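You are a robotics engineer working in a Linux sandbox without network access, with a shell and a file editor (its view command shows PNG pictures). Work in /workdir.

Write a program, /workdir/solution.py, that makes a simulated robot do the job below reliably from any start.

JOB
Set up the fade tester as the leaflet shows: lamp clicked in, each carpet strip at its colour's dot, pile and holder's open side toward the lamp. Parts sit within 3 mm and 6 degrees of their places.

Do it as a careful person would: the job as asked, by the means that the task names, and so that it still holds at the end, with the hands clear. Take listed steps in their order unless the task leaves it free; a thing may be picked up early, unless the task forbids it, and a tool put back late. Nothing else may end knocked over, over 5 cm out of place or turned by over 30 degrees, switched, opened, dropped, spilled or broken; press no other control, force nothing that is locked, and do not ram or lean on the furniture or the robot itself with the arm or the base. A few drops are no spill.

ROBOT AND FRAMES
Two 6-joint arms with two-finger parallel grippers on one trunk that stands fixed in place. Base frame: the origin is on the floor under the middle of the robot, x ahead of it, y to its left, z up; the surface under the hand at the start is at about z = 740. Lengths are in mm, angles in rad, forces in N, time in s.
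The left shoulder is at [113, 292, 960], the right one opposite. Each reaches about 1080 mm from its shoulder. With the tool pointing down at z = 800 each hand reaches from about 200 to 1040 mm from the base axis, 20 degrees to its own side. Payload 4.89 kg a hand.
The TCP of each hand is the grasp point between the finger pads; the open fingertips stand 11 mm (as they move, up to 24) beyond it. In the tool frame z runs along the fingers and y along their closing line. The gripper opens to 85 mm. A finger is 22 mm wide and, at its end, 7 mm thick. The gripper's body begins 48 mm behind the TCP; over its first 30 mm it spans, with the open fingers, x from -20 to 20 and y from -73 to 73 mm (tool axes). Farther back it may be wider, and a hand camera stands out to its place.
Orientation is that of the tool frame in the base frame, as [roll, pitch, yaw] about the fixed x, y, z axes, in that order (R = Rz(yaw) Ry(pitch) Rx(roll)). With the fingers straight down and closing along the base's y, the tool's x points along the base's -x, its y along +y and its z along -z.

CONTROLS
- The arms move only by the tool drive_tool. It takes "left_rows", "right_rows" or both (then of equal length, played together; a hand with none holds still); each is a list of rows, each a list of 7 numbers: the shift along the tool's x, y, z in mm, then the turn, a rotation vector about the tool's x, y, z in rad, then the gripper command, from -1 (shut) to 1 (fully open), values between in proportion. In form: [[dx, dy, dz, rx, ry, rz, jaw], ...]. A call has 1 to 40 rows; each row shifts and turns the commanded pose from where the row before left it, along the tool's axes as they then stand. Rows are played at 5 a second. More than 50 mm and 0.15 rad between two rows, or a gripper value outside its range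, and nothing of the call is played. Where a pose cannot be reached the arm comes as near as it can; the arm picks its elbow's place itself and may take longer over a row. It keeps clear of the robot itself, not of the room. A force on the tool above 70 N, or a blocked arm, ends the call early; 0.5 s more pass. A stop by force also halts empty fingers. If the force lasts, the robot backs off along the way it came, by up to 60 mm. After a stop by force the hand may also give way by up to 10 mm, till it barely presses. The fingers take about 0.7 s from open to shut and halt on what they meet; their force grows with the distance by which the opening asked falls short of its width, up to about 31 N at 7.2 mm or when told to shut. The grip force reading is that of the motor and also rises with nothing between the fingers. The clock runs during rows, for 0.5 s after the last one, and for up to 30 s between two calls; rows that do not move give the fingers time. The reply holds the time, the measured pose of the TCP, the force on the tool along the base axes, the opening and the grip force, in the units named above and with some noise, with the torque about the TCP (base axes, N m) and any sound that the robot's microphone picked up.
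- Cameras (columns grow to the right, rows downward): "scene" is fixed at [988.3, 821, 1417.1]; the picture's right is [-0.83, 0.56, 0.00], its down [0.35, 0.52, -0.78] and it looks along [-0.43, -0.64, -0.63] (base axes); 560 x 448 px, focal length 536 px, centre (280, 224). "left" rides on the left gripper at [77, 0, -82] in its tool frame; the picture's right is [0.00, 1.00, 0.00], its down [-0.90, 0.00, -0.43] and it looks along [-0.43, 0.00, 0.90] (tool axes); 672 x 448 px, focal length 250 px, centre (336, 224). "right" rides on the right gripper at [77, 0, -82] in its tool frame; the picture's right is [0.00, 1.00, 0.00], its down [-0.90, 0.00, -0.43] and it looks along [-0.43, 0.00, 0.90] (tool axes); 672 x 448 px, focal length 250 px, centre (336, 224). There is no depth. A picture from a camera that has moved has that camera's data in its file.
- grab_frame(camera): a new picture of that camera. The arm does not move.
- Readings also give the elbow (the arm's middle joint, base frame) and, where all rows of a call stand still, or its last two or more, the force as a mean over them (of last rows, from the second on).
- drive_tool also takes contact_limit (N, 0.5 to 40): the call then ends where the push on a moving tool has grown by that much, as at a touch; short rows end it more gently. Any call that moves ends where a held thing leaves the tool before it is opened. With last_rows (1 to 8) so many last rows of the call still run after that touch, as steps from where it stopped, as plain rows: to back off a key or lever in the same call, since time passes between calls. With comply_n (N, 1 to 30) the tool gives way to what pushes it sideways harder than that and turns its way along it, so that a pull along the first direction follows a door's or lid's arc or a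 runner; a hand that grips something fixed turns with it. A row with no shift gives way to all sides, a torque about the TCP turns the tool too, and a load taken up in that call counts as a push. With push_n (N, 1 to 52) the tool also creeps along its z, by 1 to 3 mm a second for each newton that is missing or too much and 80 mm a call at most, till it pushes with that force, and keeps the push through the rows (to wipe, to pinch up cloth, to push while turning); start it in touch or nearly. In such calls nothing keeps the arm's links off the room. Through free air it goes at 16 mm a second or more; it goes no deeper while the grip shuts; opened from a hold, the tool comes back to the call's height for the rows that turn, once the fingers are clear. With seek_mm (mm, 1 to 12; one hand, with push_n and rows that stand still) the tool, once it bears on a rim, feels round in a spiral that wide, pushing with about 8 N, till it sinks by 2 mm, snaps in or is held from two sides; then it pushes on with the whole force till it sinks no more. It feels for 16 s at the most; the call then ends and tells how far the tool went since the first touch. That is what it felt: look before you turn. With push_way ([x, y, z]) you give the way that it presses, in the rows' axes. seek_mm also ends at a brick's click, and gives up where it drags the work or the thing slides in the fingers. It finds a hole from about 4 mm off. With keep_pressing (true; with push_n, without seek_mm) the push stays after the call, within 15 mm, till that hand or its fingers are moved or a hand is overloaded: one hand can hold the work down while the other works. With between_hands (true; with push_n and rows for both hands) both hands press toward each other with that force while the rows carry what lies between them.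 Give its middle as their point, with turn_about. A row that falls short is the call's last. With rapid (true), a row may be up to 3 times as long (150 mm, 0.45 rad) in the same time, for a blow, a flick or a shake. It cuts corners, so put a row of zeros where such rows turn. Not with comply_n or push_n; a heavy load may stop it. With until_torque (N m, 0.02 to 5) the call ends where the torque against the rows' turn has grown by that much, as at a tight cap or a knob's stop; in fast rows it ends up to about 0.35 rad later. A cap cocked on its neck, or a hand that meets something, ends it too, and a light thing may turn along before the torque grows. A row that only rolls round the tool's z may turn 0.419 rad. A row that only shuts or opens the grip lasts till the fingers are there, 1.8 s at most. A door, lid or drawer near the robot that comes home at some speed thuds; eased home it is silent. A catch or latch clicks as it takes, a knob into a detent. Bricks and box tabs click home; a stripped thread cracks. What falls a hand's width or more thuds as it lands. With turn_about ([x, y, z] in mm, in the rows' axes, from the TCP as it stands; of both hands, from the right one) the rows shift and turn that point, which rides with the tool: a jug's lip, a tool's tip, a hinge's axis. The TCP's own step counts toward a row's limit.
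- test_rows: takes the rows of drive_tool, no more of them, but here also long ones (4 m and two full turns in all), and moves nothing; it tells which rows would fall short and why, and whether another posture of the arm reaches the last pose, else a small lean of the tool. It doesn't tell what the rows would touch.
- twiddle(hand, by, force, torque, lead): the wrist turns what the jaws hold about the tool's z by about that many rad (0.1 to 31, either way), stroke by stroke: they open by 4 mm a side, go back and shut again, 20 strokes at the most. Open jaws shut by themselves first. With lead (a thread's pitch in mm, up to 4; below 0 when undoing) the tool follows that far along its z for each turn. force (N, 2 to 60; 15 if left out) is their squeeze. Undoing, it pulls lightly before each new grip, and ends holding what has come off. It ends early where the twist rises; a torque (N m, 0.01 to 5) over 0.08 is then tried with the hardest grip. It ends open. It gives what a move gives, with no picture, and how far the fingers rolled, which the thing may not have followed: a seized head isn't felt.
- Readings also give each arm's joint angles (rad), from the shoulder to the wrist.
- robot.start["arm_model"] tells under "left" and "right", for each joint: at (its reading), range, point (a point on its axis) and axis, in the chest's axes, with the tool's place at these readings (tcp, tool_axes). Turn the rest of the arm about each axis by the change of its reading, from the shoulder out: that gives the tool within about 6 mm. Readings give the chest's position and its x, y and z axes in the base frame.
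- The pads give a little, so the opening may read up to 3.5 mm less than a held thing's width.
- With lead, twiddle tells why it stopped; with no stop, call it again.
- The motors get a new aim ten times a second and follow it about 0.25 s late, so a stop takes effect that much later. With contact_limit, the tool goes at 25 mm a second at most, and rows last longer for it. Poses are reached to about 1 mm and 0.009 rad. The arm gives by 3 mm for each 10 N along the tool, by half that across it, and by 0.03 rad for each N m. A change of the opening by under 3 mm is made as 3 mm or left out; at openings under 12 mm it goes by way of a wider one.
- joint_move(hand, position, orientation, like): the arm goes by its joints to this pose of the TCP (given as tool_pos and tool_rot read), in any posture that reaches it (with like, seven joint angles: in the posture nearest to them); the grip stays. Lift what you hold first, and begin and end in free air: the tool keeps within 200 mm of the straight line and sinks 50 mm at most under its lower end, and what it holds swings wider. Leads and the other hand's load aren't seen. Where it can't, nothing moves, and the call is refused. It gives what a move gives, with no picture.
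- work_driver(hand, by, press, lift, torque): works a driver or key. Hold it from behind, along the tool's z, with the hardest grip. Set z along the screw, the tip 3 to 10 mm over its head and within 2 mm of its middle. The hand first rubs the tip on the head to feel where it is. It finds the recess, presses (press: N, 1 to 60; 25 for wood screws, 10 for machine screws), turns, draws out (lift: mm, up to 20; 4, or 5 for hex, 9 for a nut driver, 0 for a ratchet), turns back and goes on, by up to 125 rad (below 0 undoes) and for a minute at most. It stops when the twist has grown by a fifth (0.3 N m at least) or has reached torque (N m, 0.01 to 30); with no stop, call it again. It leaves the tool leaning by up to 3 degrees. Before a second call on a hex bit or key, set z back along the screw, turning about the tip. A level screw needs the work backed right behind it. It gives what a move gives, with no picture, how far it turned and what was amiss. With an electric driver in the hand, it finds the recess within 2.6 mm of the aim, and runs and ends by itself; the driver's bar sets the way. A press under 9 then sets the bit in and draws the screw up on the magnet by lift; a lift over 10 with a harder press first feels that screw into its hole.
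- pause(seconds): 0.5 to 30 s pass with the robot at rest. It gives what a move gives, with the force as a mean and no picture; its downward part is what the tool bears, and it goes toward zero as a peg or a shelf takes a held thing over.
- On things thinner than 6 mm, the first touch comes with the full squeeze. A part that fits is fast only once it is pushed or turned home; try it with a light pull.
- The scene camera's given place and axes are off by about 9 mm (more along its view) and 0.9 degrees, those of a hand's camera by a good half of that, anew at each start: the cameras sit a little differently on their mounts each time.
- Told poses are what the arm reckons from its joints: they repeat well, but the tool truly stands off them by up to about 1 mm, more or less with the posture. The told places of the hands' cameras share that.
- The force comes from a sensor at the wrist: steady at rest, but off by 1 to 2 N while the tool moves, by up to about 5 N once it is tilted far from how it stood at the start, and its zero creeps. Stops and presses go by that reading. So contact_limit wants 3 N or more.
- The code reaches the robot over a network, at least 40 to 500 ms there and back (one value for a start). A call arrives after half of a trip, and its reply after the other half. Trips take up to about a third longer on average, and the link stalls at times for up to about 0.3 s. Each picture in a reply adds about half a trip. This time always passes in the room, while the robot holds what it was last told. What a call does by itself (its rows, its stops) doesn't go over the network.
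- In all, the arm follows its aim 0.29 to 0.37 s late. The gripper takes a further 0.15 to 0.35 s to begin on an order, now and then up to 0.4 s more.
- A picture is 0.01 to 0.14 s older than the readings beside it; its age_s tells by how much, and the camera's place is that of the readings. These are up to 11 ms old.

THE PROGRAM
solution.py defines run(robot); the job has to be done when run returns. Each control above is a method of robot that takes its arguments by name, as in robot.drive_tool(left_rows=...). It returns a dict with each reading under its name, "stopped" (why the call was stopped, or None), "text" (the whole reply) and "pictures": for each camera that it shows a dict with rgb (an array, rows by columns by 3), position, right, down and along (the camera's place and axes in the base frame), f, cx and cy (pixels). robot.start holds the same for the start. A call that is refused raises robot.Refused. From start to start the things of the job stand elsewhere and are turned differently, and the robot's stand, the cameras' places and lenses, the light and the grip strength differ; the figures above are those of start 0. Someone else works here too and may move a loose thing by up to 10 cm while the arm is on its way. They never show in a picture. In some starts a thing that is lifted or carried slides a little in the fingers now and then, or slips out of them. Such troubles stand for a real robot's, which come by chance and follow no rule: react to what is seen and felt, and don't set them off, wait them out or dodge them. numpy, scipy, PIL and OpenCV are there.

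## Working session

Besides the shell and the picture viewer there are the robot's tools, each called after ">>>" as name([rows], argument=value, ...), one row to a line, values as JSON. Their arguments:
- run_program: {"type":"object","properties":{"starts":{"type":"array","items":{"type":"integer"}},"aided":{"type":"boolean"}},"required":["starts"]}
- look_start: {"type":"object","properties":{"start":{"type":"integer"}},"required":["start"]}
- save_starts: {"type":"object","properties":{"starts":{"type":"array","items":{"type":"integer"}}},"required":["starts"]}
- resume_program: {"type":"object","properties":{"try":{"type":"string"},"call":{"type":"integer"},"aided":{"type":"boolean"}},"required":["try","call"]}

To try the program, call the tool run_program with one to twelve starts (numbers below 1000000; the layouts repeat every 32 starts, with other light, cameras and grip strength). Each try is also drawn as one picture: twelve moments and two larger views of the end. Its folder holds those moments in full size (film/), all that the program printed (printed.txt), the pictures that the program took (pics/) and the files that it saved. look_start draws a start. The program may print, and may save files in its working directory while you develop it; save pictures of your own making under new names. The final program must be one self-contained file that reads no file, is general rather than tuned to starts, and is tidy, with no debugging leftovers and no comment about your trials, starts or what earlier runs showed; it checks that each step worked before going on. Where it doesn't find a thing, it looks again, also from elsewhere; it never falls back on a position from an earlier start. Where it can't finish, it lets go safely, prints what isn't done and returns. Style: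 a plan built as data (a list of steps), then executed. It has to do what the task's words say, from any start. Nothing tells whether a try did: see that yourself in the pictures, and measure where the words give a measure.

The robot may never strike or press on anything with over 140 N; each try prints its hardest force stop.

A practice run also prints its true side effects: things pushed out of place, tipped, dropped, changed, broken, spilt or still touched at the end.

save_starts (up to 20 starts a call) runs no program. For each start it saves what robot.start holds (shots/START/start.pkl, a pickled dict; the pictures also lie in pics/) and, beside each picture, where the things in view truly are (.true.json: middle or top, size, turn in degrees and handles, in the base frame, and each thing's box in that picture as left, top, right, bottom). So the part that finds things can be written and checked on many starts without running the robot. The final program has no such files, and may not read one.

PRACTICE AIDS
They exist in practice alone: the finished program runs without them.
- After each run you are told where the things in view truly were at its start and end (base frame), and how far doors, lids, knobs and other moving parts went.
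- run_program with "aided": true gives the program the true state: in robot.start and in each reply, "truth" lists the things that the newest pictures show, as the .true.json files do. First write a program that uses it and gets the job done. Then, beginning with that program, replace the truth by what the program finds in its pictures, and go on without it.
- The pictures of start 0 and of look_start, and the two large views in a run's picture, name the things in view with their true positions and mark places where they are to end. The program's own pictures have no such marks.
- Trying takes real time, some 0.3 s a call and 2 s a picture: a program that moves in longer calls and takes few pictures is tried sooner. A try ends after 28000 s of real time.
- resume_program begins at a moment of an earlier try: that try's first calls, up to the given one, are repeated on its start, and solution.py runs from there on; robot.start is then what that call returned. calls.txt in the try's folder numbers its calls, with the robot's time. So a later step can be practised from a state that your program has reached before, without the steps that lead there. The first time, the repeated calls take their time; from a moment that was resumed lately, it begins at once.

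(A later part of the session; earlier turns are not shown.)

```bash
cd /workdir && cat src/a_geom.py src/b_parts.py
```

```text
import functools
import math
from collections import Counter, namedtuple

import cv2
import numpy as np
from scipy.optimize import linear_sum_assignment
from scipy.spatial import Delaunay
from scipy.spatial.transform import Rotation

# ---------------------------------------------------------------- frames

TABLE = 740.0
UP = np.array([0.0, 0.0, 1.0])
HANDS = ("left", "right")


def frame(pos=(0, 0, 0), rot=None):
    """A 4 x 4 pose."""
    pose = np.eye(4)
    pose[:3, 3] = pos
    if rot is not None:
        pose[:3, :3] = rot
    return pose


def spin(vector):
    return cv2.Rodrigues(np.asarray(vector, float))[0]


def spin_of(rot):
    return Rotation.from_matrix(rot).as_rotvec()


def nudge(six):
    """The pose made of a shift and a rotation vector."""
    return frame(six[:3], spin(six[3:]))


def standing(x, y, yaw=0.0, z=TABLE):
    return frame((x, y, z), spin((0, 0, yaw)))


def turned(x=0.0, y=0.0, z=0.0):
    return frame(rot=spin((x, y, z)))


def inverse(pose):
    return np.linalg.inv(pose)


def carry(pose, points):
    return np.asarray(points, float) @ pose[:3, :3].T + pose[:3, 3]


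def shifted(pose, by):
    return frame(pose[:3, 3] + by, pose[:3, :3])


def yaw_of(pose):
    return math.atan2(pose[1, 0], pose[0, 0])


def wrap(angle):
    return (angle + math.pi) % (2 * math.pi) - math.pi


def unit(vector):
    return vector / np.maximum(np.linalg.norm(vector, axis=-1, keepdims=True), 1e-9)


def cross(a, b):
    return np.array([a[1] * b[2] - a[2] * b[1], a[2] * b[0] - a[0] * b[2], a[0] * b[1] - a[1] * b[0]])


def heading(angle):
    return np.array([math.cos(angle), math.sin(angle), 0.0])


def apart(a, b):
    """Level distance between two poses."""
    return float(np.linalg.norm(a[:2, 3] - b[:2, 3]))


# ---------------------------------------------------------------- shapes

class Shape:
    """Solids and the edges that a camera can see on them, in the thing's own frame."""

    def __init__(self, step=2.5, sheer=False):
        self.step, self.sheer = step, sheer
        self.points = np.zeros((0, 3))
        self.tangents = np.zeros((0, 3))
        self.flanks, self.boxes, self.drums = [], [], []

    def add(self, points, tangents):
        self.points = np.vstack([self.points, points])
        self.tangents = np.vstack([self.tangents, np.broadcast_to(tangents, points.shape)])
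        return self

    def _shares(self, length):
        count = max(2, int(length / self.step + 0.37))
        return ((np.arange(count) + 0.7) / (count + 0.4))[:, None]

    def line(self, a, b):
        a, b = np.array(a, float), np.array(b, float)
        return self.add(a + self._shares(np.linalg.norm(b - a)) * (b - a), unit(b - a))

    def loop(self, corners, z):
        for a, b in zip(corners, [*corners[1:], corners[0]]):
            self.line((*a, z), (*b, z))
        return self

    def posts(self, corners, z0, z1):
        for corner in corners:
            self.line((*corner, z0), (*corner, z1))
        return self

    def circle(self, radius, z, centre=(0, 0)):
        count = max(12, int(2 * math.pi * radius / self.step + 0.37))
        angle = np.arange(count) * 2 * math.pi / count
        out = np.column_stack([np.cos(angle), np.sin(angle), 0 * angle])
        return self.add(radius * out + (*centre, z), np.cross(UP, out))

    def flank(self, radius, z0, z1):
        """The two outlines of a cylinder, which depend on where it is seen from."""
        self.flanks.append((radius, z0 + self._shares(z1 - z0) * (z1 - z0)))
        return self

    def box(self, low, high):
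        self.boxes.append((np.minimum(low, high).astype(float), np.maximum(low, high).astype(float)))
        return self

    def drum(self, radius, z0, z1):
        self.drums.append((radius, z0, z1))
        return self

    def edges(self, eye):
        """The points and tangents of the edges that the shape itself does not hide from an eye."""
        points, tangents = [self.points], [self.tangents]
        towards, far = math.atan2(eye[1], eye[0]), math.hypot(eye[0], eye[1])
        for radius, heights in self.flanks:
            half = math.acos(min(1.0, radius / max(far, 1e-6)))
            for side in (-half, half):
                points.append(radius * heading(towards + side) + heights * UP)
                tangents.append(np.tile(UP, (len(heights), 1)))
        points, tangents = np.vstack(points), np.vstack(tangents)
        keep = self.sheer | ~self.hides(eye, points, -0.15)
        return points[keep], tangents[keep]

    def hides(self, eye, points, grow):
        """Which of the points lie behind one of the solids."""
        ray = points - eye
        ray = np.where(np.abs(ray) < 1e-9, 1e-9, ray)
        hidden = np.zeros(len(points), bool)
        for low, high in self.boxes:
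            a, b = (low - grow - eye) / ray, (high + grow - eye) / ray
            enter, leave = np.minimum(a, b).max(1), np.maximum(a, b).min(1)
            hidden |= (enter < leave) & (enter < 1) & (leave > 0)
        for radius, z0, z1 in self.drums:
            square = (ray[:, :2] ** 2).sum(1)
            middle = -(ray[:, :2] @ eye[:2]) / square
            spread = middle ** 2 - (eye[:2] @ eye[:2] - (radius + grow) ** 2) / square
            half = np.sqrt(np.maximum(spread, 0))
            a, b = (z0 - grow - eye[2]) / ray[:, 2], (z1 + grow - eye[2]) / ray[:, 2]
            enter = np.maximum(middle - half, np.minimum(a, b))
            leave = np.minimum(middle + half, np.maximum(a, b))
            hidden |= (enter < leave) & (enter < 1) & (leave > 0)
        return hidden


def rectangle(half_x, half_y, x=0.0, y=0.0):
    return [(x - half_x, y - half_y), (x + half_x, y - half_y),
            (x + half_x, y + half_y), (x - half_x, y + half_y)]


def fingertip(gap):
    """How far the fingertips stand beyond the TCP at an opening."""
    return math.sqrt(57.5 ** 2 - (gap / 2 - 5.7) ** 2) - 33.0


def gripper_shape(gap):
    """The gripper in the tool frame, as it blocks the view."""
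    shape, tip, half = Shape(), fingertip(gap), gap / 2
    shape.box((-21, -40, -140), (21, 40, -46)).box((-33, -33, -140), (33, 33, -66))
    for side in (-1, 1):
        shape.box((-11, side * half, tip - 38), (11, side * (half + 8), tip))
        shape.box((-14, side * half, tip - 60), (14, side * (half + 18), tip - 28))
        shape.box((-20, side * (half / 2 - 4), -80), (20, side * (half + 12), -42))
        shape.box((-20, side * (0.8 * half + 5), -42), (20, side * (half + 12), tip - 40))
        shape.box((-14, side * half, -80), (14, side * (half + 34), tip - 44))
    return shape


# ---------------------------------------------------------------- the tester and its parts
# A part's frame has its origin in the middle of its foot and z up. On the tester its x points
# away from the lamp, so a holder's open side and a strip's pile face along -x.

DECK = TABLE + 43.7
SLOT_RADIUS, DOT_RADIUS = 64.05, 88.45
HUES = {"red": 3.0, "blue": 230.0, "green": 100.0, "yellow": 42.0}
RACK_PLACES = (-87, -29, 29, 87)
LEAFLET_SLOPE = math.radians(60.2)


def tester_shape():
    shape = Shape(3.1).circle(99.6, 0)
    for quarter in range(4):
        out = heading(quarter * math.pi / 2)
        middle, across = SLOT_RADIUS * out, np.cross(UP, out)
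        shape.circle(9.5, 0.2, DOT_RADIUS * out[:2])
        for half_x, half_y in ((12.6, 26.6), (9.8, 23.85)):
            corners = [(middle + x * out + y * across)[:2] for x, y in rectangle(half_x, half_y)]
            shape.loop(corners, 12).loop(corners, 0)
        for side in (-1, 1):
            far = middle + side * (12.6 * out + 26.6 * across) + 12 * UP
            shape.box(middle + side * (9.8 * out - 26.6 * across), far)
            shape.box(middle + side * (23.85 * across - 12.6 * out), far)
    shape.circle(9.7, 22.3).circle(5.2, 22.3).circle(9.7, 9).flank(9.7, 9, 21).drum(9.7, 0, 22.3)
    shape.circle(18.45, 0).flank(18.45, 0, 6).drum(18.45, 0, 6).drum(15.5, 0, 9)
    return shape.drum(103, TABLE - DECK, -2)


def leaflet_shape():
    """The card in its own plane: x along its foot, y up its slope."""
    shape = Shape(12).loop(rectangle(209.5, 153, y=153), 0).line((0, 5, 0), (0, 276, 0))
    for y in (5, 99, 187, 276):
        shape.line((-201, y, 0), (201, y, 0))
    for x, start in ((-201, 5), (201, 5), (-100.5, 99), (100.5, 99)):
        shape.line((x, start, 0), (x, 276, 0))
    return shape.box((-209.5, 0, -3), (209.5, 306, 0))


def lamp_shape():
    shape = Shape(1.6).circle(6.3, 103).circle(7.5, 88).flank(7.5, 88, 102).flank(6.5, 27, 88)
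    shape.circle(7.5, 27).flank(7.5, 13, 27).circle(7.5, 12).flank(4.5, 0, 12).circle(4.5, 0)
    return shape.drum(7.5, 88, 102).drum(6.3, 12, 103).drum(7.5, 12, 27).drum(4.5, 0, 12)


def rack_shape():
    shape = Shape(3).loop(rectangle(110, 37), 8).loop(rectangle(110, 37), 0).box((-110, -37, 0), (110, 37, 8))
    for x in RACK_PLACES:
        shape.loop(rectangle(9.45, 23.45, x), 29.2).box((x - 9.45, -23.45, 0), (x + 9.45, 23.45, 29.2))
    return shape


def sleeve_shape(outer, inner, height):
    shape = Shape(2.2, sheer=True).circle(outer, height).circle(inner, height).circle(outer, 0)
    return shape.flank(outer, 0, height).drum(outer, 0, height)


def lid_shape():
    shape = Shape(2.0).circle(8.8, 31.7).flank(9.85, 18.7, 30.7).circle(9.85, 18.7)
    shape.circle(23.9, 18.7).circle(26.1, 16.6).circle(25.9, 0).flank(26, 0, 16)
    return shape.drum(9.85, 0, 30.7).drum(25.9, 0, 16.6)


def holder_shape():
    half = [(9, 23), (-9, 23), (-9, 15.5), (-6.55, 15.5), (-6.55, 20.55), (6.55, 20.55)]
    shape = Shape(2.0).loop(half + [(x, -y) for x, y in half[::-1]], 66)
    shape.loop(rectangle(9, 23), 0).posts(rectangle(9, 23), 0, 66)
    shape.posts([(-9, 15.5), (-9, -15.5)], 14, 66).line((-9, -15.5, 14), (-9, 15.5, 14))
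    shape.box((-9, -23, 0), (9, 23, 14)).box((6.55, -23, 0), (9, 23, 66))
    for side in (-1, 1):
        shape.box((-9, side * 23, 0), (9, side * 20.55, 66))
        shape.box((-9, side * 23, 0), (-6.55, side * 15.5, 66))
    return shape


def strip_shape():
    backing, pile = rectangle(1.45, 19.45, 4.05), [(2.6, -18.3), (-4.45, -18.3), (-4.45, 18.3), (2.6, 18.3)]
    shape = Shape(2.0).loop(backing, 95).loop(backing, 0).posts(backing, 0, 95).posts(pile[1:3], 0.8, 94.2)
    for a, b in zip(pile, pile[1:]):
        shape.line((*a, 94.2), (*b, 94.2)).line((*a, 0.8), (*b, 0.8))
    return shape.box((2.6, -19.45, 0), (5.5, 19.45, 95)).box((-4.45, -18.3, 0.8), (2.6, 18.3, 94.2))


def hood_shape():
    corners = rectangle(8.85, 22.85)
    shape = Shape(2.0).loop(corners, 28.7).loop(corners, 0).posts(corners, 0, 28.7).loop(rectangle(6.5, 20.5), 0)
    return shape.box((-8.85, -22.85, 0), (8.85, 22.85, 28.7))


# Solids are upright prisms with rounded corners: (half x, half y, rounding, bottom, top).

def tester_solids(pose):
    slots = [(pose @ turned(z=k * math.pi / 2) @ frame((SLOT_RADIUS, 0, 0)), 12.6, 26.6, 0, 0, 12) for k in range(4)]
    return [(pose, 0, 0, 104, -60, 0), (pose, 0, 0, 18.5, 0, 9), (pose, 0, 0, 9.7, 0, 22.3), *slots]


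def rack_solids(pose):
    return [(pose, 110, 37, 0, 0, 8)] + [(pose @ frame((x, 0, 0)), 9.5, 23.5, 0, 0, 29) for x in RACK_PLACES]


def stand_solids(pose):
    return [(pose, 0, 0, 40, 0, 8), (pose, 0, 0, 10, 0, 20)]


def leaflet_solids(pose):
    """The card, and the wall that it stands before."""
    wall = standing(pose[0, 3], pose[1, 3], yaw_of(pose)) @ frame((0, 330, 0))
    return [(pose @ frame((0, 153, 0)), 212, 156, 0, -25, 2), (wall, 2000, 100, 0, -100, 2000)]


class Kind:
    """What is known of a sort of part.

    hold: how far below its top the fingers pinch it; gates: heights over the deck at which its
    foot has to enter something; seat: where its foot ends; turns: in how many turns about its z it
    is alike (0 if round); sure: the evidence that it takes to believe in it; foot: its height over
    the table where it is kept; reversible: whether it is alike at both ends.
    """

    def __init__(self, name, shape, solids, hold, gates, seat, turns, sure, foot=0.0, reversible=False):
        self.name, self.shape, self.solids = name, shape, solids
        self.hold, self.gates, self.seat, self.turns = hold, gates, seat, turns
        self.sure, self.foot, self.reversible, self.round = sure, foot, reversible, turns == 0
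        self.height = max(solid[4] for solid in solids)
        self.centre = self.height / 2 * UP
        hull = Shape(12)
        for half_x, half_y, radius, bottom, top in solids:
            for z in np.linspace(bottom, top, 2 + int((top - bottom) // 30)):
                if radius:
                    hull.circle(radius, z)
                else:
                    corners = rectangle(half_x, half_y)
                    hull.loop(corners, z).add(np.array([(*corner, z) for corner in corners]), UP)
        self.hull = hull.points

    def flip(self, x=0, y=0, z=0):
        """Half turns about the part's middle."""
        return frame(self.centre) @ turned(*(math.pi * np.array([x, y, z]))) @ frame(-self.centre)

    def mistakes(self):
        """The flips that leave the outline as it is, yet matter."""
        flips = [] if self.reversible else [self.flip(y=1)]
        if self.turns == 1:
            flips += [self.flip(z=1)] + [self.flip(x=1)] * (not self.reversible)
        return flips

    def alike(self, pose):
        """The poses in which a part stands just as it does in pose."""
        if self.round and abs(pose[2, 2]) < 0.97:
            pose = pose @ turned(z=math.atan2(pose[2, 1], pose[2, 0]))
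        count = self.turns or 16
        return [pose @ turned(z=2 * math.pi * k / count) for k in range(count)]

    def resting(self, up, yaw, floor=TABLE):
        """The pose over the origin in which the part's direction up points up."""
        axis = cross(up, UP)
        axis = unit(axis) if np.linalg.norm(axis) > 1e-6 else np.array([1.0, 0.0, 0.0])
        pose = turned(z=yaw) @ turned(*(axis * math.acos(np.clip(up[2], -1, 1)))) @ frame(-self.centre)
        return shifted(pose, (floor - self.lowest(pose)) * UP)

    def sides(self):
        """The directions that point up when the part lies on a side."""
        return [heading(k * math.pi / 2) for k in {0: (0,), 1: (0, 2, 1, 3), 2: (0, 1)}[self.turns]]

    def lowest(self, pose):
        return float(carry(pose, self.hull)[:, 2].min())


LAMP = Kind("lamp tube", lamp_shape(), [(0, 0, 4.5, 0, 12), (0, 0, 7.5, 12, 103)],
            hold=10, gates=(22.3,), seat=10.8, turns=0, sure=0.22, foot=8)
AMBER = Kind("amber sleeve", sleeve_shape(13.4, 10.5, 110), [(0, 0, 13.5, 0, 110)],
             hold=16, gates=(114, 22.3), seat=9.3, turns=0, sure=0.24, reversible=True)
CLEAR = Kind("clear sleeve", sleeve_shape(22, 19.2, 125), [(0, 0, 22, 0, 125)],
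             hold=16, gates=(119.3, 9), seat=0.0, turns=0, sure=0.19, reversible=True)
LID = Kind("lamp lid", lid_shape(), [(0, 0, 26, 0, 18.7), (0, 0, 9.85, 18.7, 32)],
           hold=1.5, gates=(125,), seat=115.0, turns=0, sure=0.3)
HOLDER = Kind("holder", holder_shape(), [(9, 23, 0, 0, 66)],
              hold=9, gates=(12,), seat=-0.7, turns=1, sure=0.2)
STRIP = Kind("strip", strip_shape(), [(5.5, 19.5, 0, 0, 95)],
             hold=12, gates=(65.3,), seat=14.0, turns=1, sure=0.22, foot=8, reversible=True)
HOOD = Kind("hood", hood_shape(), [(9, 23, 0, 0, 28.7)],
            hold=10, gates=(109,), seat=83.0, turns=2, sure=0.34)
TESTER, LEAFLET, RACK = tester_shape(), leaflet_shape(), rack_shape()


class Part:
    """One of the things to be fitted. While it is lost, pose tells where it was last."""

    def __init__(self, kind, pose, colour=None, lost=False):
        self.kind, self.pose, self.colour, self.lost = kind, pose, colour, lost
        self.seated, self.slot = False, None
        self.confirmed = False

    @property
    def name(self):
        return f"{self.colour} {self.kind.name}" if self.colour else self.kind.name

    @property
    def middle(self):
        return carry(self.pose, self.kind.centre)

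    @property
    def solids(self):
        return [(self.pose, *solid) for solid in self.kind.solids]

    def lose(self):
        self.lost, self.seated, self.slot = True, False, None
```

```bash
cd /workdir && cat src/c_vision.py src/d_search.py
```

```text
# ---------------------------------------------------------------- fitting shapes to pictures

def edge_field(image, floor):
    """Per pixel, the doubled direction of the edge there, near 1 in size on a clear edge."""
    gx, gy = (cv2.Sobel(image, cv2.CV_32F, *order, scale=0.125) for order in ((1, 0), (0, 1)))
    mean = np.full((1, 3), 1 / 3, np.float32)
    xx, yy, xy = (cv2.transform(product, mean) for product in (gx * gx, gy * gy, gx * gy))
    scale = cv2.dilate(xx + yy, np.ones((3, 3), np.uint8)) + floor ** 2
    return np.dstack([(xx - yy) / scale, 2 * xy / scale])


def sample(image, pixels, how=cv2.INTER_LINEAR):
    """The image at a two-dimensional array of pixel places."""
    return cv2.remap(image, pixels.astype(np.float32), None, how, borderMode=cv2.BORDER_REPLICATE)


class View:
    """One picture. mounts holds, for each camera, how it truly sits against what is told."""

    def __init__(self, name, picture, mounts, tool=None, gap=None):
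        self.name, self.mounts = name, mounts
        axes = np.column_stack([picture["right"], picture["down"], picture["along"]])
        self.told = frame(picture["position"], Rotation.from_matrix(axes).as_matrix())
        self.focal = picture["f"]
        self.centre = np.array([picture["cx"], picture["cy"]]) - 0.5
        self.image = cv2.GaussianBlur(np.asarray(picture["rgb"], np.float32), (0, 0), 0.65)
        self.size = np.array(self.image.shape[1::-1])
        grain = np.median(np.linalg.norm(np.diff(self.image, axis=1), axis=2)) / math.sqrt(3)
        self.floor = max(1.5, 2.5 * float(grain))
        self.field = cv2.GaussianBlur(edge_field(self.image, self.floor), (0, 0), 0.6)
        self.gripper = [] if tool is None else [(gripper_shape(gap), tool)]

    def correct(self, shift):
        self.told = shifted(self.told, shift)

    @property
    def camera(self):
        return self.told @ self.mounts[self.name]

    def project(self, points, pose=None, camera=None):
        """Pixels of points that are given in the frame pose."""
        to_camera = inverse(self.camera if camera is None else camera)
        seen = carry(to_camera if pose is None else to_camera @ pose, points)
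        return seen[..., :2] / np.maximum(seen[..., 2:], 1.0) * self.focal + self.centre

    def shows(self, points, blockers=(), camera=None):
        """Which points are inside the picture and hidden by none of the (shape, pose) blockers."""
        camera = self.camera if camera is None else camera
        pixels = self.project(points, camera=camera)
        shown = ((pixels > 3) & (pixels < self.size - 4)).all(1)
        for shape, pose in self.gripper + list(blockers):
            if shown.any():
                back = inverse(pose)
                shown[shown] = ~shape.hides(carry(back, camera[:3, 3]), carry(back, points[shown]), 0.8)
        return shown

    def edges(self, shape, pose, blockers=(), camera=None):
        """The visible edge points of a shape: in its frame, with tangents, pixels and normals."""
        camera = self.camera if camera is None else camera
        points, tangents = shape.edges(carry(inverse(pose), camera[:3, 3]))
        keep = self.shows(carry(pose, points), blockers, camera)
        points, tangents = points[keep], tangents[keep]
        pixels = self.project(points, pose, camera)
        run = self.project(points + tangents, pose, camera) - pixels
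        keep = np.linalg.norm(run, axis=1) > 0.15
        return points[keep], tangents[keep], pixels[keep], unit(run[keep])[:, ::-1] * (1, -1)

    def support(self, pixels, normals):
        """How well edges of the picture lie under the given ones, from -1 to 1."""
        field = sample(self.field, pixels)
        x, y = normals[..., 0], normals[..., 1]
        return field[..., 0] * (x * x - y * y) + field[..., 1] * 2 * x * y

    def nearest_edges(self, pixels, normals, reach):
        """Along each normal, the way to the likeliest edge, and how far to trust it."""
        steps = np.arange(-reach - 1.5, reach + 1.51, 0.5)
        line = pixels[:, None] + steps[:, None] * normals[:, None]
        aside = (normals[:, ::-1] * (1.2, -1.2))[:, None]
        profile = sum(sample(self.image, line + k * aside, cv2.INTER_CUBIC) for k in (-1, 0, 1)) / 3
        slope = np.linalg.norm(profile[:, 2:] - profile[:, :-2], axis=2) / math.sqrt(3)
        before, here, after, steps = slope[:, :-2], slope[:, 1:-1], slope[:, 2:], steps[2:-2]
        merit = ((here >= before) & (here > after)) * np.sqrt(here) * np.exp(-(steps / reach) ** 2)
        best = np.arange(len(pixels)), merit.argmax(1)
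        bend = np.minimum(before[best] - 2 * here[best] + after[best], -1e-6)
        way = steps[best[1]] + np.clip(0.25 * (before[best] - after[best]) / bend, -0.5, 0.5)
        return way, (merit[best] > 0) * here[best] ** 2 / (here[best] ** 2 + (2 * self.floor) ** 2)

    def colours(self, points, blockers=()):
        points = points[self.shows(points, blockers)]
        return sample(self.image, self.project(points)[None])[0] if len(points) else np.zeros((0, 3))


def adjust(views, shape, place, spread, reaches, blockers=()):
    """The numbers x, about spread in size, for which a shape's edges best meet the pictures.

    place(x, view) gives the pose of the shape and that of the camera.
    """
    spread = np.asarray(spread, float)
    x = np.zeros(len(spread))
    for reach in reaches:
        slopes, misses, trusts = [], [], []
        for view in views:
            pose, camera = place(x, view)
            points, _, pixels, normals = view.edges(shape, pose, blockers, camera)
            if len(points) < 8:
                continue
            way, trust = view.nearest_edges(pixels, normals, reach)
            moved = [view.project(points, *place(x + 1e-3 * step, view)) for step in np.diag(spread)]
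            slopes.append(1e3 * ((np.array(moved) - pixels) * normals).sum(2).T)
            misses.append(way)
            trusts.append(trust)
        if not slopes:
            break
        slope, miss, trust = np.vstack(slopes), np.concatenate(misses), np.concatenate(trusts)
        step = np.zeros(len(x))
        for _ in range(5):
            weight = trust / (1 + ((miss - slope @ step) / (0.4 * reach)) ** 2) ** 2
            step = np.linalg.solve(slope.T @ (slope * weight[:, None]) + np.eye(len(x)),
                                   slope.T @ (weight * miss) - x / spread)
        x = x + step * spread
    return x


def refine(views, shape, pose, spread, blockers=(), about=None, reaches=(3, 2, 1.5, 1.5)):
    """A pose fitted to the pictures.

    spread gives the likely shifts and turns, in the frame about or else in the shape's own.
    """
    about = pose if about is None else about
    local = inverse(about) @ pose

    def place(x, view):
        return about @ nudge(x) @ local, view.camera
    return about @ nudge(adjust(views, shape, place, np.maximum(spread, 1e-4), reaches, blockers)) @ local


def evidence(views, shape, pose, blockers=()):
    """The mean support for a shape's visible edges, and their count."""
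    values = [np.zeros(0)]
    for view in views:
        _, _, pixels, normals = view.edges(shape, pose, blockers)
        if len(pixels):
            values.append(view.support(pixels[None], normals[None])[0])
    values = np.concatenate(values)
    return float(values.sum() / (len(values) + 10)), len(values)


def sweep(views, shape, pose, ranges, blockers=(), about=None, stay=0.05):
    """The best supported pose on a grid round a pose.

    ranges maps an axis (0 to 2 shifts, 3 to 5 turns) to its reach and its step; stay is the
    support that a pose at the edge of the grid must gain to win.
    """
    about = pose if about is None else about
    local = inverse(about) @ pose
    axes = [np.arange(-(reach // step), reach // step + 1) * step for reach, step in ranges.values()]
    grid = np.zeros((int(np.prod([len(axis) for axis in axes])), 6))
    grid[:, list(ranges)] = np.stack(np.meshgrid(*axes, indexing="ij"), -1).reshape(-1, len(axes))
    turns = Rotation.from_rotvec(grid[:, 3:]).as_matrix().transpose(0, 2, 1)
    total, count = np.zeros(len(grid)), 0
    for view in views:
        points, tangents, _, _ = view.edges(shape, pose, blockers)
        skip = len(points) // 150 + 1
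        points, tangents = carry(local, points[::skip]), tangents[::skip] @ local[:3, :3].T
        for start in range(0, len(grid) if len(points) else 0, 4000):
            some = slice(start, start + 4000)
            moved = points @ turns[some] + grid[some, None, :3]
            pixels = view.project(moved, about)
            run = unit(view.project(moved + tangents @ turns[some], about) - pixels)
            total[some] -= view.support(pixels, run).sum(1)
        count += len(points)
    far = np.linalg.norm(grid[:, list(ranges)] / [reach for reach, _ in ranges.values()], axis=1)
    return about @ nudge(grid[np.argmax(total / max(count, 1) - stay * far)]) @ local


# ---------------------------------------------------------------- finding things

class Plan:
    """A square map of the table, onto which pictures are laid at a chosen height."""

    def __init__(self, views, middle, reach, cell=2.0):
        self.views, self.cell = views, cell
        steps = np.arange(-reach, reach, cell)
        self.xy = np.stack(np.meshgrid(middle[0] + steps, middle[1] + steps), -1)
        self.layers = {}

    def lay(self, view, z):
        """The picture as if all in it lay at the height z, and where that is not hidden."""
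        points = np.dstack([self.xy, np.full(self.xy.shape[:2], z)])
        coarse = points[2::5, 2::5]
        shown = view.shows(coarse.reshape(-1, 3)).reshape(coarse.shape[:2]).astype(np.uint8)
        shown = cv2.resize(cv2.erode(shown, np.ones((3, 3), np.uint8)), points.shape[:2])
        return sample(view.image, view.project(points)), shown > 0

    def layer(self, level):
        """For twelve directions, how well the pictures agree on an edge at a height in cells."""
        if level not in self.layers:
            total, count = 0.0, 0.7
            for view in self.views:
                image, shown = self.lay(view, level * self.cell)
                total = total + edge_field(image, view.floor) * shown[..., None]
                count = count + shown
            field = (total / count[..., None]).astype(np.float32)
            angles = np.arange(12) * math.pi / 6
            self.layers[level] = [
                (100 * cv2.blur(cv2.dilate(-field[..., 0] * math.cos(angle) - field[..., 1] * math.sin(angle),
                                           np.ones((2, 2), np.uint8)), (2, 2), anchor=(0, 0))).astype(np.int8)
                for angle in angles]
        return self.layers[level]

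    def match(self, shape, pose, lowest=-math.inf):
        """How well the edges that show from above fit, were the pose moved to each cell.

        Only edges that run about level, and higher than lowest, take part.
        """
        points, tangents = shape.edges(carry(inverse(pose), pose[:3, 3] + 600 * UP))
        points, tangents = carry(pose, points), tangents @ pose[:3, :3].T
        keep = np.flatnonzero((np.abs(tangents[:, 2]) < 0.75) & (points[:, 2] > lowest))
        keep = keep[np.linspace(0, len(keep) - 1, min(len(keep), 70)).astype(int)]
        cells = np.rint(points[keep] / self.cell).astype(int)
        ways = np.rint(np.arctan2(tangents[keep, 1], tangents[keep, 0]) * 12 / math.pi).astype(int) % 12
        size = len(self.xy)
        total = np.zeros((size, size), np.int16)
        for (x, y, level), way in zip(cells.tolist(), ways):
            total[max(0, -y):size - max(0, y), max(0, -x):size - max(0, x)] += \
                self.layer(level)[way][max(0, y):size - max(0, -y), max(0, x):size - max(0, -x)]
        return total / np.float32(100 * (len(keep) + 8))

    def likeliest(self, shape, poses, count, spacing=14, lowest=-math.inf):
        """The best few places for a shape in any of the poses, which lie over the origin."""
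        best = np.full(self.xy.shape[:2], -1, np.float32)
        which = np.zeros(best.shape, int)
        for index, pose in enumerate(poses):
            score = self.match(shape, pose, lowest)
            which[score > best] = index
            best = np.maximum(best, score)
        found = []
        for _ in range(count):
            cell = np.unravel_index(best.argmax(), best.shape)
            found.append((float(best[cell]), shifted(poses[which[cell]], (*self.xy[cell], 0))))
            best[np.linalg.norm(self.xy - self.xy[cell], axis=2) < spacing] = -1
        return found


def chroma(colours):
    return np.ptp(colours, axis=-1) / (colours.max(-1) + 25)


def hue(colours):
    """The hue of the mean of some colours, in degrees."""
    red, green, blue = np.reshape(colours, (-1, 3)).mean(0)
    return math.degrees(math.atan2(math.sqrt(3) * (green - blue), 2 * red - green - blue))


def name_hues(hues):
    """Different colour names for up to four hues."""
    misses = [[abs(wrap(math.radians(value - known))) for known in HUES.values()] for value in hues]
    return [list(HUES)[k] for k in linear_sum_assignment(np.square(misses))[1]]


def spot_tester(view, middle, reach):
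    """The likeliest dark disc with a pale hub and four coloured dots: its score and pose."""
    plan = Plan([view], middle, reach + 120, 2.5)
    image, shown = plan.lay(view, DECK)
    light = np.where(shown, np.log(image.mean(2) + 10), 4.0).astype(np.float32)
    tint = (chroma(image) * shown).astype(np.float32)
    x, y = np.meshgrid(*[np.arange(-46, 47) * plan.cell] * 2)

    def mean(values, inner, outer, centres=((0, 0),)):
        spans = [np.hypot(x - centre[0], y - centre[1]) for centre in centres]
        mask = sum((span >= inner) & (span < outer) for span in spans)
        return cv2.filter2D(values, -1, (mask / mask.sum()).astype(np.float32))

    disc = mean(light, 0, 13) - mean(light, 30, 50) + 0.7 * (mean(light, 104, 114) - mean(light, 80, 97))
    disc = 0.3 * np.minimum(disc, 1.2) - mean(tint, 30, 97)
    disc[np.abs(plan.xy - middle[:2]).max(2) > reach] = -9
    found = []
    for yaw in np.radians(np.arange(0, 90, 5)):
        score = disc + mean(tint, 0, 8, [DOT_RADIUS * heading(yaw + k * math.pi / 2) for k in range(4)])
        found.append((float(score.max()), standing(*plan.xy.reshape(-1, 2)[score.argmax()], yaw, DECK)))
    return max(found, key=lambda entry: entry[0])


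def calibrate(views, tester, reaches):
    """Fit one camera's seat on its hand, and the tester's pose, to several pictures of it."""
    mounts, name = views[0].mounts, views[0].name
    mount = mounts[name]

    def moved(x):
        return tester @ standing(x[6], x[7], x[8], 0)

    def place(x, view):
        return moved(x), view.told @ mount @ nudge(x[:6])
    x = adjust(views, TESTER, place, (5, 5, 10, 0.01, 0.01, 0.01, 10, 10, 0.05), reaches)
    mounts[name] = mount @ nudge(x[:6])
    return moved(x)


def first_calibration(views, middle):
    """Calibrate from nothing but a rough place of the tester. Gives its pose, or None."""
    mounts, name = views[0].mounts, views[0].name
    mounts[name] = np.eye(4)
    seen = []
    for view in views:
        pose = spot_tester(view, middle, 45)[1]
        pose = sweep([view], TESTER, pose, {0: (14, 2), 1: (14, 2), 2: (21, 3), 5: (0.04, 0.04)}, stay=0)
        pose = refine([view], TESTER, pose, (5, 5, 5, 0.02, 0.02, 0.05), reaches=(5, 4, 3, 2))
        if evidence([view], TESTER, pose)[0] > 0.3:
            seen.append((view, pose))
    if len(seen) < 2:
        return None
    rows = np.vstack([np.hstack([view.told[:3, :3], -np.eye(3)[:, :2]]) for view, _ in seen])
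    wanted = np.concatenate([DECK * UP - pose[:3, 3] for _, pose in seen])
    *shift, x, y = np.linalg.lstsq(rows, wanted, rcond=None)[0]
    mounts[name] = frame(shift)
    return calibrate(views, standing(x, y, yaw_of(seen[0][1]), DECK), (5, 4, 3, 2, 1.5))


def dot_colours(views, tester):
    """The colour name of the dot at each of the four slots."""
    hues = []
    for slot in range(4):
        dot = Shape(3).circle(4, 0, (DOT_RADIUS + 3) * heading(slot * math.pi / 2)[:2]).points
        hues.append(hue(np.vstack([view.colours(carry(tester, dot), [(TESTER, tester)]) for view in views])))
    return name_hues(hues)


def find_fixture(plan, shape, poses, spread, ranges):
    """The pose of something large that stays where it is, or None."""
    fits = [refine(plan.views, shape, sweep(plan.views, shape, pose, ranges, stay=0), spread, reaches=(5, 3, 2, 1.5))
            for _, pose in plan.likeliest(shape, poses, 3, spacing=30)]
    value, pose = max(((evidence(plan.views, shape, pose)[0], pose) for pose in fits), key=lambda entry: entry[0])
    return pose if value > 0.27 else None


def strip_colours(views, pose, blockers):
    """The colours that show where a strip's pile should be, and those where its backing should be."""
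    y, z = (values.ravel() for values in np.meshgrid(np.linspace(-14, 14, 6), np.linspace(8, 87, 12)))
    faces = [((-1, 0, 0), (-6, y, z)), ((0, 1, 0), (-2, 19.6, z[::6])), ((0, -1, 0), (-2, -19.6, z[::6])),
             ((0, 0, 1), (-2, y[:12], 95.5)), ((1, 0, 0), (6.5, y, z))]
    seen = []
    for normal, places in faces:
        points = carry(pose, np.column_stack(np.broadcast_arrays(*places)))
        facing = [view for view in views if unit(view.camera[:3, 3] - points.mean(0)) @ pose[:3, :3] @ normal > 0.25]
        seen.append(np.vstack([np.zeros((0, 3))] + [view.colours(points, blockers) for view in facing]))
    return np.vstack(seen[:-1]), seen[-1]


def strip_cue(views, pose, colour, blockers):
    """From -1 to 1: how well the colours suit a strip of a colour in a pose."""
    def off_backing(colours):
        tint = np.median(chroma(colours)) * heading(math.radians(hue(colours)))
        return np.clip(np.linalg.norm(tint - 0.28 * heading(math.radians(33))) / 0.12 - 1, -1, 1)

    pile, backing = strip_colours(views, pose, blockers)
    votes = [(len(backing), -off_backing(backing))] if len(backing) else []
    if len(pile):
        votes.append((len(pile), off_backing(pile) if colour in (None, name_hues([hue(pile)])[0]) else -1))
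    return sum(count * vote for count, vote in votes) / (sum(count for count, _ in votes) + 10)


def judge(views, part, pose, blockers):
    """The evidence for a part in a pose, and the count of edge points that it rests on."""
    value, count = evidence(views, part.kind.shape, pose, blockers)
    if part.kind is STRIP:
        value += 0.06 * (strip_cue(views, pose, part.colour, blockers) - 0.5)
    return value, count


def fit_part(views, kind, pose, blockers, free=False):
    """A part's pose refined: shifted and turned on what it rests on, or, if free, in every way."""
    spread = (4, 4, 4, 0.1, 0.1, 0.1) if free else (3, 3, 0.5, 0, 0, 0.1)
    reaches = (5, 3, 2, 1.5, 1.5) if free else (3, 2, 1.5, 1.5)
    return refine(views, kind.shape, pose, spread, blockers, frame(carry(pose, kind.centre)), reaches)


def right_way_round(views, part, pose, blockers, lead=0.0, free=False):
    """Of a fitted pose and the flips that it may be mistaken for, the one that the pictures favour."""
    poses = [pose] + [fit_part(views, part.kind, pose @ flip, blockers, free) for flip in part.kind.mistakes()]
    marks = [judge(views, part, each, blockers) for each in poses]
    merits = [(value - 0.15 + lead * (index == 0)) * count for index, (value, count) in enumerate(marks)]
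    return poses[int(np.argmax(merits))]


def resting_guesses(plan, kind, ups, floors, count):
    """Where a part may lie with one of some directions up, the likeliest first."""
    found = []
    for up in ups:
        whole = 0 if kind.round and abs(up[2]) > 0.99 else 360
        poses = [kind.resting(up, yaw) for yaw in np.radians(np.arange(0, whole or 1, 10 if kind.height < 80 else 7.5))]
        found += plan.likeliest(kind.shape, [shifted(pose, floor * UP) for pose in poses for floor in floors], count)
    return [pose for _, pose in sorted(found, key=lambda entry: -entry[0])]


def slants(kind):
    """Directions spread over all the ways in which a part may lean."""
    ups = []
    for tilt in np.radians(np.arange(18, 91 if kind.reversible else 163, 18)):
        count = 1 if kind.round else round(12 * math.sin(tilt) / kind.turns)
        ups += [math.sin(tilt) * heading(2 * math.pi * k / count / max(kind.turns, 1)) + math.cos(tilt) * UP
                for k in range(count)]
    return ups
```

```bash
cd /workdir && cat src/e_arm.py src/f_room.py
```

```text
# ---------------------------------------------------------------- the arms

class Trouble(Exception):
    """A step went wrong; it may be tried again."""


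def pointing_down(position, yaw, lean=0.0):
    """A tool pose with its camera toward yaw, leaning by lean toward the camera's side."""
    out = heading(yaw)
    return frame(position, np.column_stack([out, cross(-UP, out), -UP]) @ spin((0, -lean, 0)))


def way_out(tool):
    """The steepest way up along which the open fingers leave what is between them."""
    return unit(UP - tool[2, 1] * tool[:3, 1])


class Arm:
    """One arm: where it can reach, and the calls that move it."""

    def __init__(self, robot, hand, on_reply):
        self.robot, self.hand, self.on_reply = robot, hand, on_reply
        model = robot.start["arm_model"][hand]
        points, axes = np.array(model["point"]), np.array(model["axis"])
        self.base = points[0] + robot.start["chest position"]
        self.offset = (points[5] - points[0]) @ axes[1]
        self.upper, self.fore = (np.linalg.norm(cross(points[b] - points[a], axes[1]))
                                 for a, b in ((1, 3), (3, 4)))
        self.wrist = abs((points[6] - points[5]) @ axes[5])
        self.tool_length = abs((model["tcp"] - points[5]) @ axes[6])
        self.roll_limit = model["range"][6][1] - 0.06
        self.bias = np.zeros(3)
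        self.held, self.grip, self.grasp = None, None, None
        self.read(robot.start)
        self.aim = self.pose.copy()
        self.jaw = 1.0

    def read(self, reply):
        turn = Rotation.from_euler("xyz", reply[self.hand + "_tool_rot"]).as_matrix()
        self.pose = frame(self.bias + reply[self.hand + "_tool_pos"], turn)
        self.gap = reply[self.hand + "_finger_gap"]
        self.force = np.array(reply[self.hand + "_contact_force"])
        if self.held:
            self.held.pose = self.pose @ self.grip

    def correct(self, shift):
        """Shift the arm's reckoning so that it agrees with the other arm's."""
        self.bias = self.bias + shift
        self.pose, self.aim = shifted(self.pose, shift), shifted(self.aim, shift)

    def _wrist(self, position, along):
        """The wrist's middle, the normal of the arm's plane and the tool's x at no roll."""
        middle = position - self.tool_length * along
        away = middle - self.base
        share = self.offset / max(math.hypot(away[0], away[1]), abs(self.offset) + 1e-3)
        normal = heading(math.atan2(away[1], away[0]) - math.asin(share) + math.pi / 2)
        return middle, normal, unit(cross(normal, along))

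    def roll(self, pose):
        zero = self._wrist(pose[:3, 3], pose[:3, 2])[2]
        return math.atan2(cross(zero, pose[:3, 0]) @ pose[:3, 2], zero @ pose[:3, 0])

    def posture(self, pose):
        """The elbow's bend and points along the arm for a tool pose, or None if out of reach."""
        middle, normal, zero = self._wrist(pose[:3, 3], pose[:3, 2])
        knuckle = middle + self.wrist * zero
        end = knuckle - self.offset * normal
        out = cross(normal, UP)
        ahead, above = (end - self.base) @ out, end[2] - self.base[2]
        cosine = (ahead ** 2 + above ** 2 - self.upper ** 2 - self.fore ** 2) / (2 * self.upper * self.fore)
        if not math.cos(2.76) < cosine < math.cos(0.22) or ahead < 60:
            return None
        if abs(self.roll(pose)) > self.roll_limit or abs(normal @ pose[:3, 2]) > 0.9:
            return None
        bend = math.acos(cosine)
        lift = math.atan2(ahead, above) - math.atan2(self.fore * math.sin(bend), self.upper + self.fore * cosine)
        elbow = self.base + self.upper * (math.sin(lift) * out + math.cos(lift) * UP)
        forearm = [end + share * (elbow - end) for share in (0, 0.2, 0.4, 0.6, 0.8, 1)]
        return bend, np.array([middle, knuckle, *forearm, elbow + self.offset * normal])

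    def within_reach(self, pose):
        """The pose, drawn toward the arm's base as far as needed, and rolled off the wrist's stop."""
        for _ in range(30):
            roll = self.roll(pose)
            pose = pose @ turned(z=np.clip(roll, 0.1 - self.roll_limit, self.roll_limit - 0.1) - roll)
            posture = self.posture(pose)
            if (posture and posture[0] > 0.4) or apart(pose, frame(self.base)) < 500:
                break
            pose = shifted(pose, 20 * unit((self.base - pose[:3, 3]) * (1, 1, 0)))
        return pose

    def between(self, start, end, shares):
        """Poses on the straight way between two, rolling the way that the wrist allows."""
        first, last = self.roll(start), self.roll(end)
        poses = []
        for share in shares:
            position = start[:3, 3] + share * (end[:3, 3] - start[:3, 3])
            along = unit(start[:3, 2] + share * (end[:3, 2] - start[:3, 2]))
            x = spin(along * (first + share * (last - first))) @ self._wrist(position, along)[2]
            poses.append(frame(position, np.column_stack([x, cross(along, x), along])))
        return poses

    def line(self, start, end, step=40.0, ease=True):
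        """The poses of the rows from one pose to another."""
        count = max(1, math.ceil(np.linalg.norm(end[:3, 3] - start[:3, 3]) / step - 1e-6))
        while True:
            shares = np.arange(1, count + 1) / count
            if ease:
                shares = shares - 0.6 * np.sin(2 * math.pi * shares) / (2 * math.pi)
            poses = self.between(start, end, shares)
            pairs = list(zip([start] + poses, poses))
            shift = max(np.linalg.norm(b[:3, 3] - a[:3, 3]) for a, b in pairs)
            turn = max(np.linalg.norm(spin_of(a[:3, :3].T @ b[:3, :3])) for a, b in pairs)
            excess = max(shift / (step + 1e-3), turn / 0.145)
            if excess <= 1 or count > 400:
                return poses
            count = max(count + 1, int(count * min(excess, 40)))

    def play(self, poses, **options):
        """Drive through poses, one a row. Gives why the arm stopped early, or None."""
        for start in range(0, len(poses), 40):
            some = poses[start:start + 40]
            steps = [inverse(a) @ b for a, b in zip([self.aim] + some, some)]
            rows = [[*map(float, step[:3, 3]), *map(float, spin_of(step[:3, :3])), self.jaw] for step in steps]
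            reply = self.robot.drive_tool(**{self.hand + "_rows": rows}, **options)
            self.on_reply(reply)
            stopped = reply["stopped"]
            self.aim = (self.pose if stopped else some[-1]).copy()
            if self.held and ("left the tool" in (stopped or "") or self.gap < self.grasp.width - 8):
                part, self.held = self.held, None
                part.lose()
                raise Trouble(f"the {part.name} slipped out of the fingers")
            if stopped:
                return stopped
        return None

    def move(self, *waypoints, step=45.0):
        """Go through free air by straight lines."""
        poses = []
        for start, end in zip((self.aim, *waypoints), waypoints):
            poses += self.line(start, end, step)
        stopped = self.play(poses + poses[-1:])
        if stopped:
            raise Trouble(stopped)
        error = inverse(self.aim) @ self.pose
        error = np.concatenate([error[:3, 3], spin_of(error[:3, :3])])
        self.aim = self.aim @ nudge(error * (0.3 if np.linalg.norm(error[:3]) < 1.5 else 1.0))
        if np.linalg.norm(error[:3]) > 10:
            raise Trouble(f"the {self.hand} arm fell short")

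    def settle(self, goal, point):
        """Go to a near pose, and correct until a point of the tool frame is truly over its place."""
        self.move(goal, step=15)
        for enough in (0.55, 0.8, 0.8):
            miss = (carry(goal, point) - carry(self.pose, point)) * (1, 1, 0)
            if np.linalg.norm(miss) < enough:
                break
            self.play([shifted(self.aim, 0.7 * miss)] * 2)

    def feel(self, way, limit, step=2.0):
        """Move by way until something pushes back with limit newtons. True at such a touch."""
        start = self.aim.copy()
        stopped = self.play(self.line(start, shifted(start, way), step, ease=False), contact_limit=limit)
        if stopped and "as was asked" not in stopped:
            raise Trouble(stopped)
        if stopped:
            way = unit(np.asarray(way, float))
            self.aim = shifted(start, way * ((self.pose[:3, 3] - start[:3, 3]) @ way))
        return bool(stopped)

    def open_to(self, gap):
        """Set the opening that the next rows ask for."""
        self.jaw = float(np.clip(gap / 42.7 - 1, -1, 1))

    def fingers(self, gap):
        self.open_to(gap)
        self.play([self.aim] * 4)


# ---------------------------------------------------------------- keeping clear, choosing grips

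@functools.lru_cache(maxsize=64)
def hand_balls(gap):
    """The gripper and its camera as balls (x, y, z, radius) in the tool frame."""
    tip, half = fingertip(gap), gap / 2
    balls = [(0, 0, -102, 39), (0, 0, -135, 42), (0, 0, -180, 44), (0, 0, -78, 30),
             (83, 0, -94, 31), (52, 0, -118, 24)]
    for side in (-1, 1):
        balls += [(x, side * (half + 3.5), tip - back, 4) for x in (-7, 0, 7) for back in (4, 12, 20, 28)]
        balls += [(x, side * (half + 9), tip - 39, 9) for x in (-5, 5)]
        balls += [(x, side * (half + 19), tip - 55, 13) for x in (-4, 4)]
        balls += [(x, side * (half + 2), tip - 54, 10) for x in (-10, 10)]
        balls += [(0, side * (half / 2 + 34), -72, 16), (0, side * 22, -70, 21)]
    return np.array(balls, float)


class Obstacles:
    """The table, some solids, each with its pose before it, and the other arm as balls."""

    def __init__(self, solids, balls=()):
        self.back = np.array([inverse(solid[0]) for solid in solids])
        self.sizes = np.array([solid[1:] for solid in solids], float)
        self.balls = balls

    def distance(self, points):
        local = points @ self.back[:, :3, :3].transpose(0, 2, 1) + self.back[:, None, :3, 3]
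        over = np.abs(local[..., :2]) - self.sizes[:, None, :2]
        level = np.linalg.norm(np.maximum(over, 0), axis=2) + np.minimum(over.max(2), 0) - self.sizes[:, 2:3]
        height = np.maximum(self.sizes[:, 3:4] - local[..., 2], local[..., 2] - self.sizes[:, 4:5])
        outside = np.hypot(np.maximum(level, 0), np.maximum(height, 0))
        return np.minimum((outside + np.minimum(np.maximum(level, height), 0)).min(0), points[:, 2] - TABLE + 2)

    def clearance(self, arm, pose, balls):
        """The least room round an arm at a pose; far below zero where it cannot reach."""
        posture = arm.posture(pose)
        if posture is None:
            return -1e3
        points = np.vstack([carry(pose, balls[:, :3]), posture[1]])
        radii = np.concatenate([balls[:, 3], np.full(len(posture[1]), 60.0)])
        room = (self.distance(points) - radii).min()
        if len(self.balls):
            others = np.linalg.norm(points[:, None] - self.balls[:, :3], axis=2) - self.balls[:, 3]
            room = min(room, (others.min(1) - radii).min() - 15)
        return float(room)


def route(arm, obstacles, balls, goal, middle):
    """Waypoints from the arm's aim to goal that keep clear: up, across and down. None if none do."""
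    start = arm.aim
    ends = [obstacles.clearance(arm, pose, balls) for pose in (start, goal)]
    need = [min(14.0, room - 1.5) for room in ends]
    if ends[1] < -5:
        return None

    def free(a, b, first, last):
        length = np.linalg.norm(b[:3, 3] - a[:3, 3]) + 110 * abs(arm.roll(b) - arm.roll(a))
        length += 200 * np.linalg.norm(b[:3, 2] - a[:3, 2])
        shares = np.linspace(0, 1, int(length // 18) + 3)[1:]
        wanted = np.minimum(14.0, np.minimum(first + 0.1 * length * shares, last + 0.1 * length * (1 - shares)))
        poses = arm.between(a, b, shares)
        return all(obstacles.clearance(arm, poses[i], balls) >= wanted[i]
                   for i in np.argsort(np.abs(shares - 0.5)))

    def rises(pose, room):
        found = [(0, pose, room)]
        for rise in (25, 50, 80, 115, 155, 200, 260):
            higher = shifted(pose, rise * UP)
            here = obstacles.clearance(arm, higher, balls)
            if here < min(room, 2.0) and (here < -100 or room >= 0):
                break
            found.append((rise, higher, min(14.0, here - 1.5)))
        best = max(entry[2] for entry in found)
        return [entry for entry in found if entry[2] >= min(best, 6.0)]

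    starts, goals = rises(start, need[0]), rises(goal, need[1])
    pairs = sorted(((a, b) for a in starts for b in goals), key=lambda pair: pair[0][0] + pair[1][0])
    for (_, a, first), (_, b, last) in pairs:
        if free(a, b, first, last):
            return [a, b, goal]
    half = arm.between(start, goal, [0.5])[0]
    roll = arm.roll(half)
    for height in (0, 70, 150):
        for place in [half[:3, 3] - 120 * unit((half[:3, 3] - arm.base) * (1, 1, 0))] + \
                     [middle + 170 * heading(k * math.pi / 4) for k in range(8)]:
            position = np.array([*place[:2], max(start[2, 3], goal[2, 3], 940) + height])
            via = pointing_down(position, 0)
            via = via @ turned(z=roll - arm.roll(via))
            if obstacles.clearance(arm, via, balls) < 14:
                continue
            a = next((a for _, a, first in starts if free(a, via, first, 14)), None)
            b = next((b for _, b, last in goals if free(via, b, 14, last)), None)
            if a is not None and b is not None:
                return [a, via, b, goal]
    return None


class Grasp:
    """A way to hold a part: the tool's pose in the part's frame, the width held, and its cost.

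    Only a plain grasp, from above and little leant, is good for putting a part in its place.
    """

    def __init__(self, tool, width, opening, cost, plain):
        self.tool, self.width, self.opening, self.cost, self.plain = tool, width, opening, cost, plain
        self.balls = hand_balls(opening)

    def fitted(self, kind, pose):
        """This grasp of a part in a pose, drawn back to keep the fingertips off the floor; or None."""
        tool = pose @ self.tool
        if tool[2, 2] > -0.42 or abs(tool[2, 1]) > 0.6:
            return None
        tips = carry(tool, [(x, y, fingertip(self.width)) for x, y in rectangle(11, self.width / 2 + 3)])
        short = kind.lowest(pose) + 1.5 - tips[:, 2].min()
        if short <= 0:
            return self
        tool = inverse(pose) @ shifted(tool, short * way_out(tool))
        return Grasp(tool, self.width, self.opening, self.cost, self.plain) if short < 14 else None


@functools.lru_cache
def grasps(kind):
    """The ways to hold a part by one of its ends, the plainest first."""
    found = []
    ends = [(np.eye(4), kind.hold, 0), (kind.flip(x=1), kind.hold, 0 if kind.reversible else 4)]
    if kind.height > 60:
        ends += [(end, hold + 22, cost + 5) for end, hold, cost in ends]
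    for end, hold, end_cost in ends:
        half_x, half_y, radius = kind.solids[-1 if end[2, 2] > 0 or kind is LAMP else 0][:3]
        closings = [(0, 2 * (half_y + radius), 0)] + [(math.pi, 2 * half_y, 3)] * (kind.turns == 1)
        closings += [(yaw, 2 * half_x, 4) for yaw in (math.pi / 2, -math.pi / 2) if not kind.round]
        for yaw, width, closing_cost in closings:
            for degrees in range(-70, 71, 10):
                lean, pinch = math.radians(degrees), (kind.height - hold) * UP
                if kind is LID and end[2, 2] > 0:
                    pinch = pinch + 11 * abs(math.sin(lean)) * UP
                elif kind is LID:
                    pinch = (kind.height - 9) * UP
                elif kind is LAMP and end[2, 2] < 0:
                    pinch = pinch - 10 * UP
                elif kind is HOLDER and width < 20:
                    pinch = pinch + math.copysign(15, degrees) * heading(yaw)
                tool = end @ pointing_down(pinch, yaw, lean) @ frame((0, 0, 9 - fingertip(width)))
                plain = end_cost == 0 and abs(degrees) <= (60 if kind is LAMP else 40)
                cost = end_cost + closing_cost + abs(degrees) / 5 + 0.5 * (degrees < 0)
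                found += [Grasp(tool, width, min(85, width + margin), cost + extra, plain)
                          for margin, extra in ((20, 0), (11, 3))]
    return sorted(found, key=lambda grasp: grasp.cost)


def tool_cost(arm, obstacles, tool, balls, rises):
    """How awkward it is to go down to a tool pose; infinite where it cannot be done."""
    if tool[2, 2] > -0.3:
        return math.inf
    room, out = 1e3, way_out(tool)
    for rise in rises:
        room = min(room, obstacles.clearance(arm, shifted(tool, rise * out), balls))
        if room < 1.5:
            return math.inf
    stretch = max(0.0, 0.6 - arm.posture(tool)[0])
    return 0.35 * max(0.0, 12 - room) + 0.03 * max(0.0, 40 - room) + 0.3 * abs(arm.roll(tool)) + 6 * stretch


def cheapest(options):
    """Of entries that begin with a cost, the one with the least, or None if none is finite."""
    return min((entry for entry in options if entry[0] < math.inf), key=lambda entry: entry[0], default=None)
```

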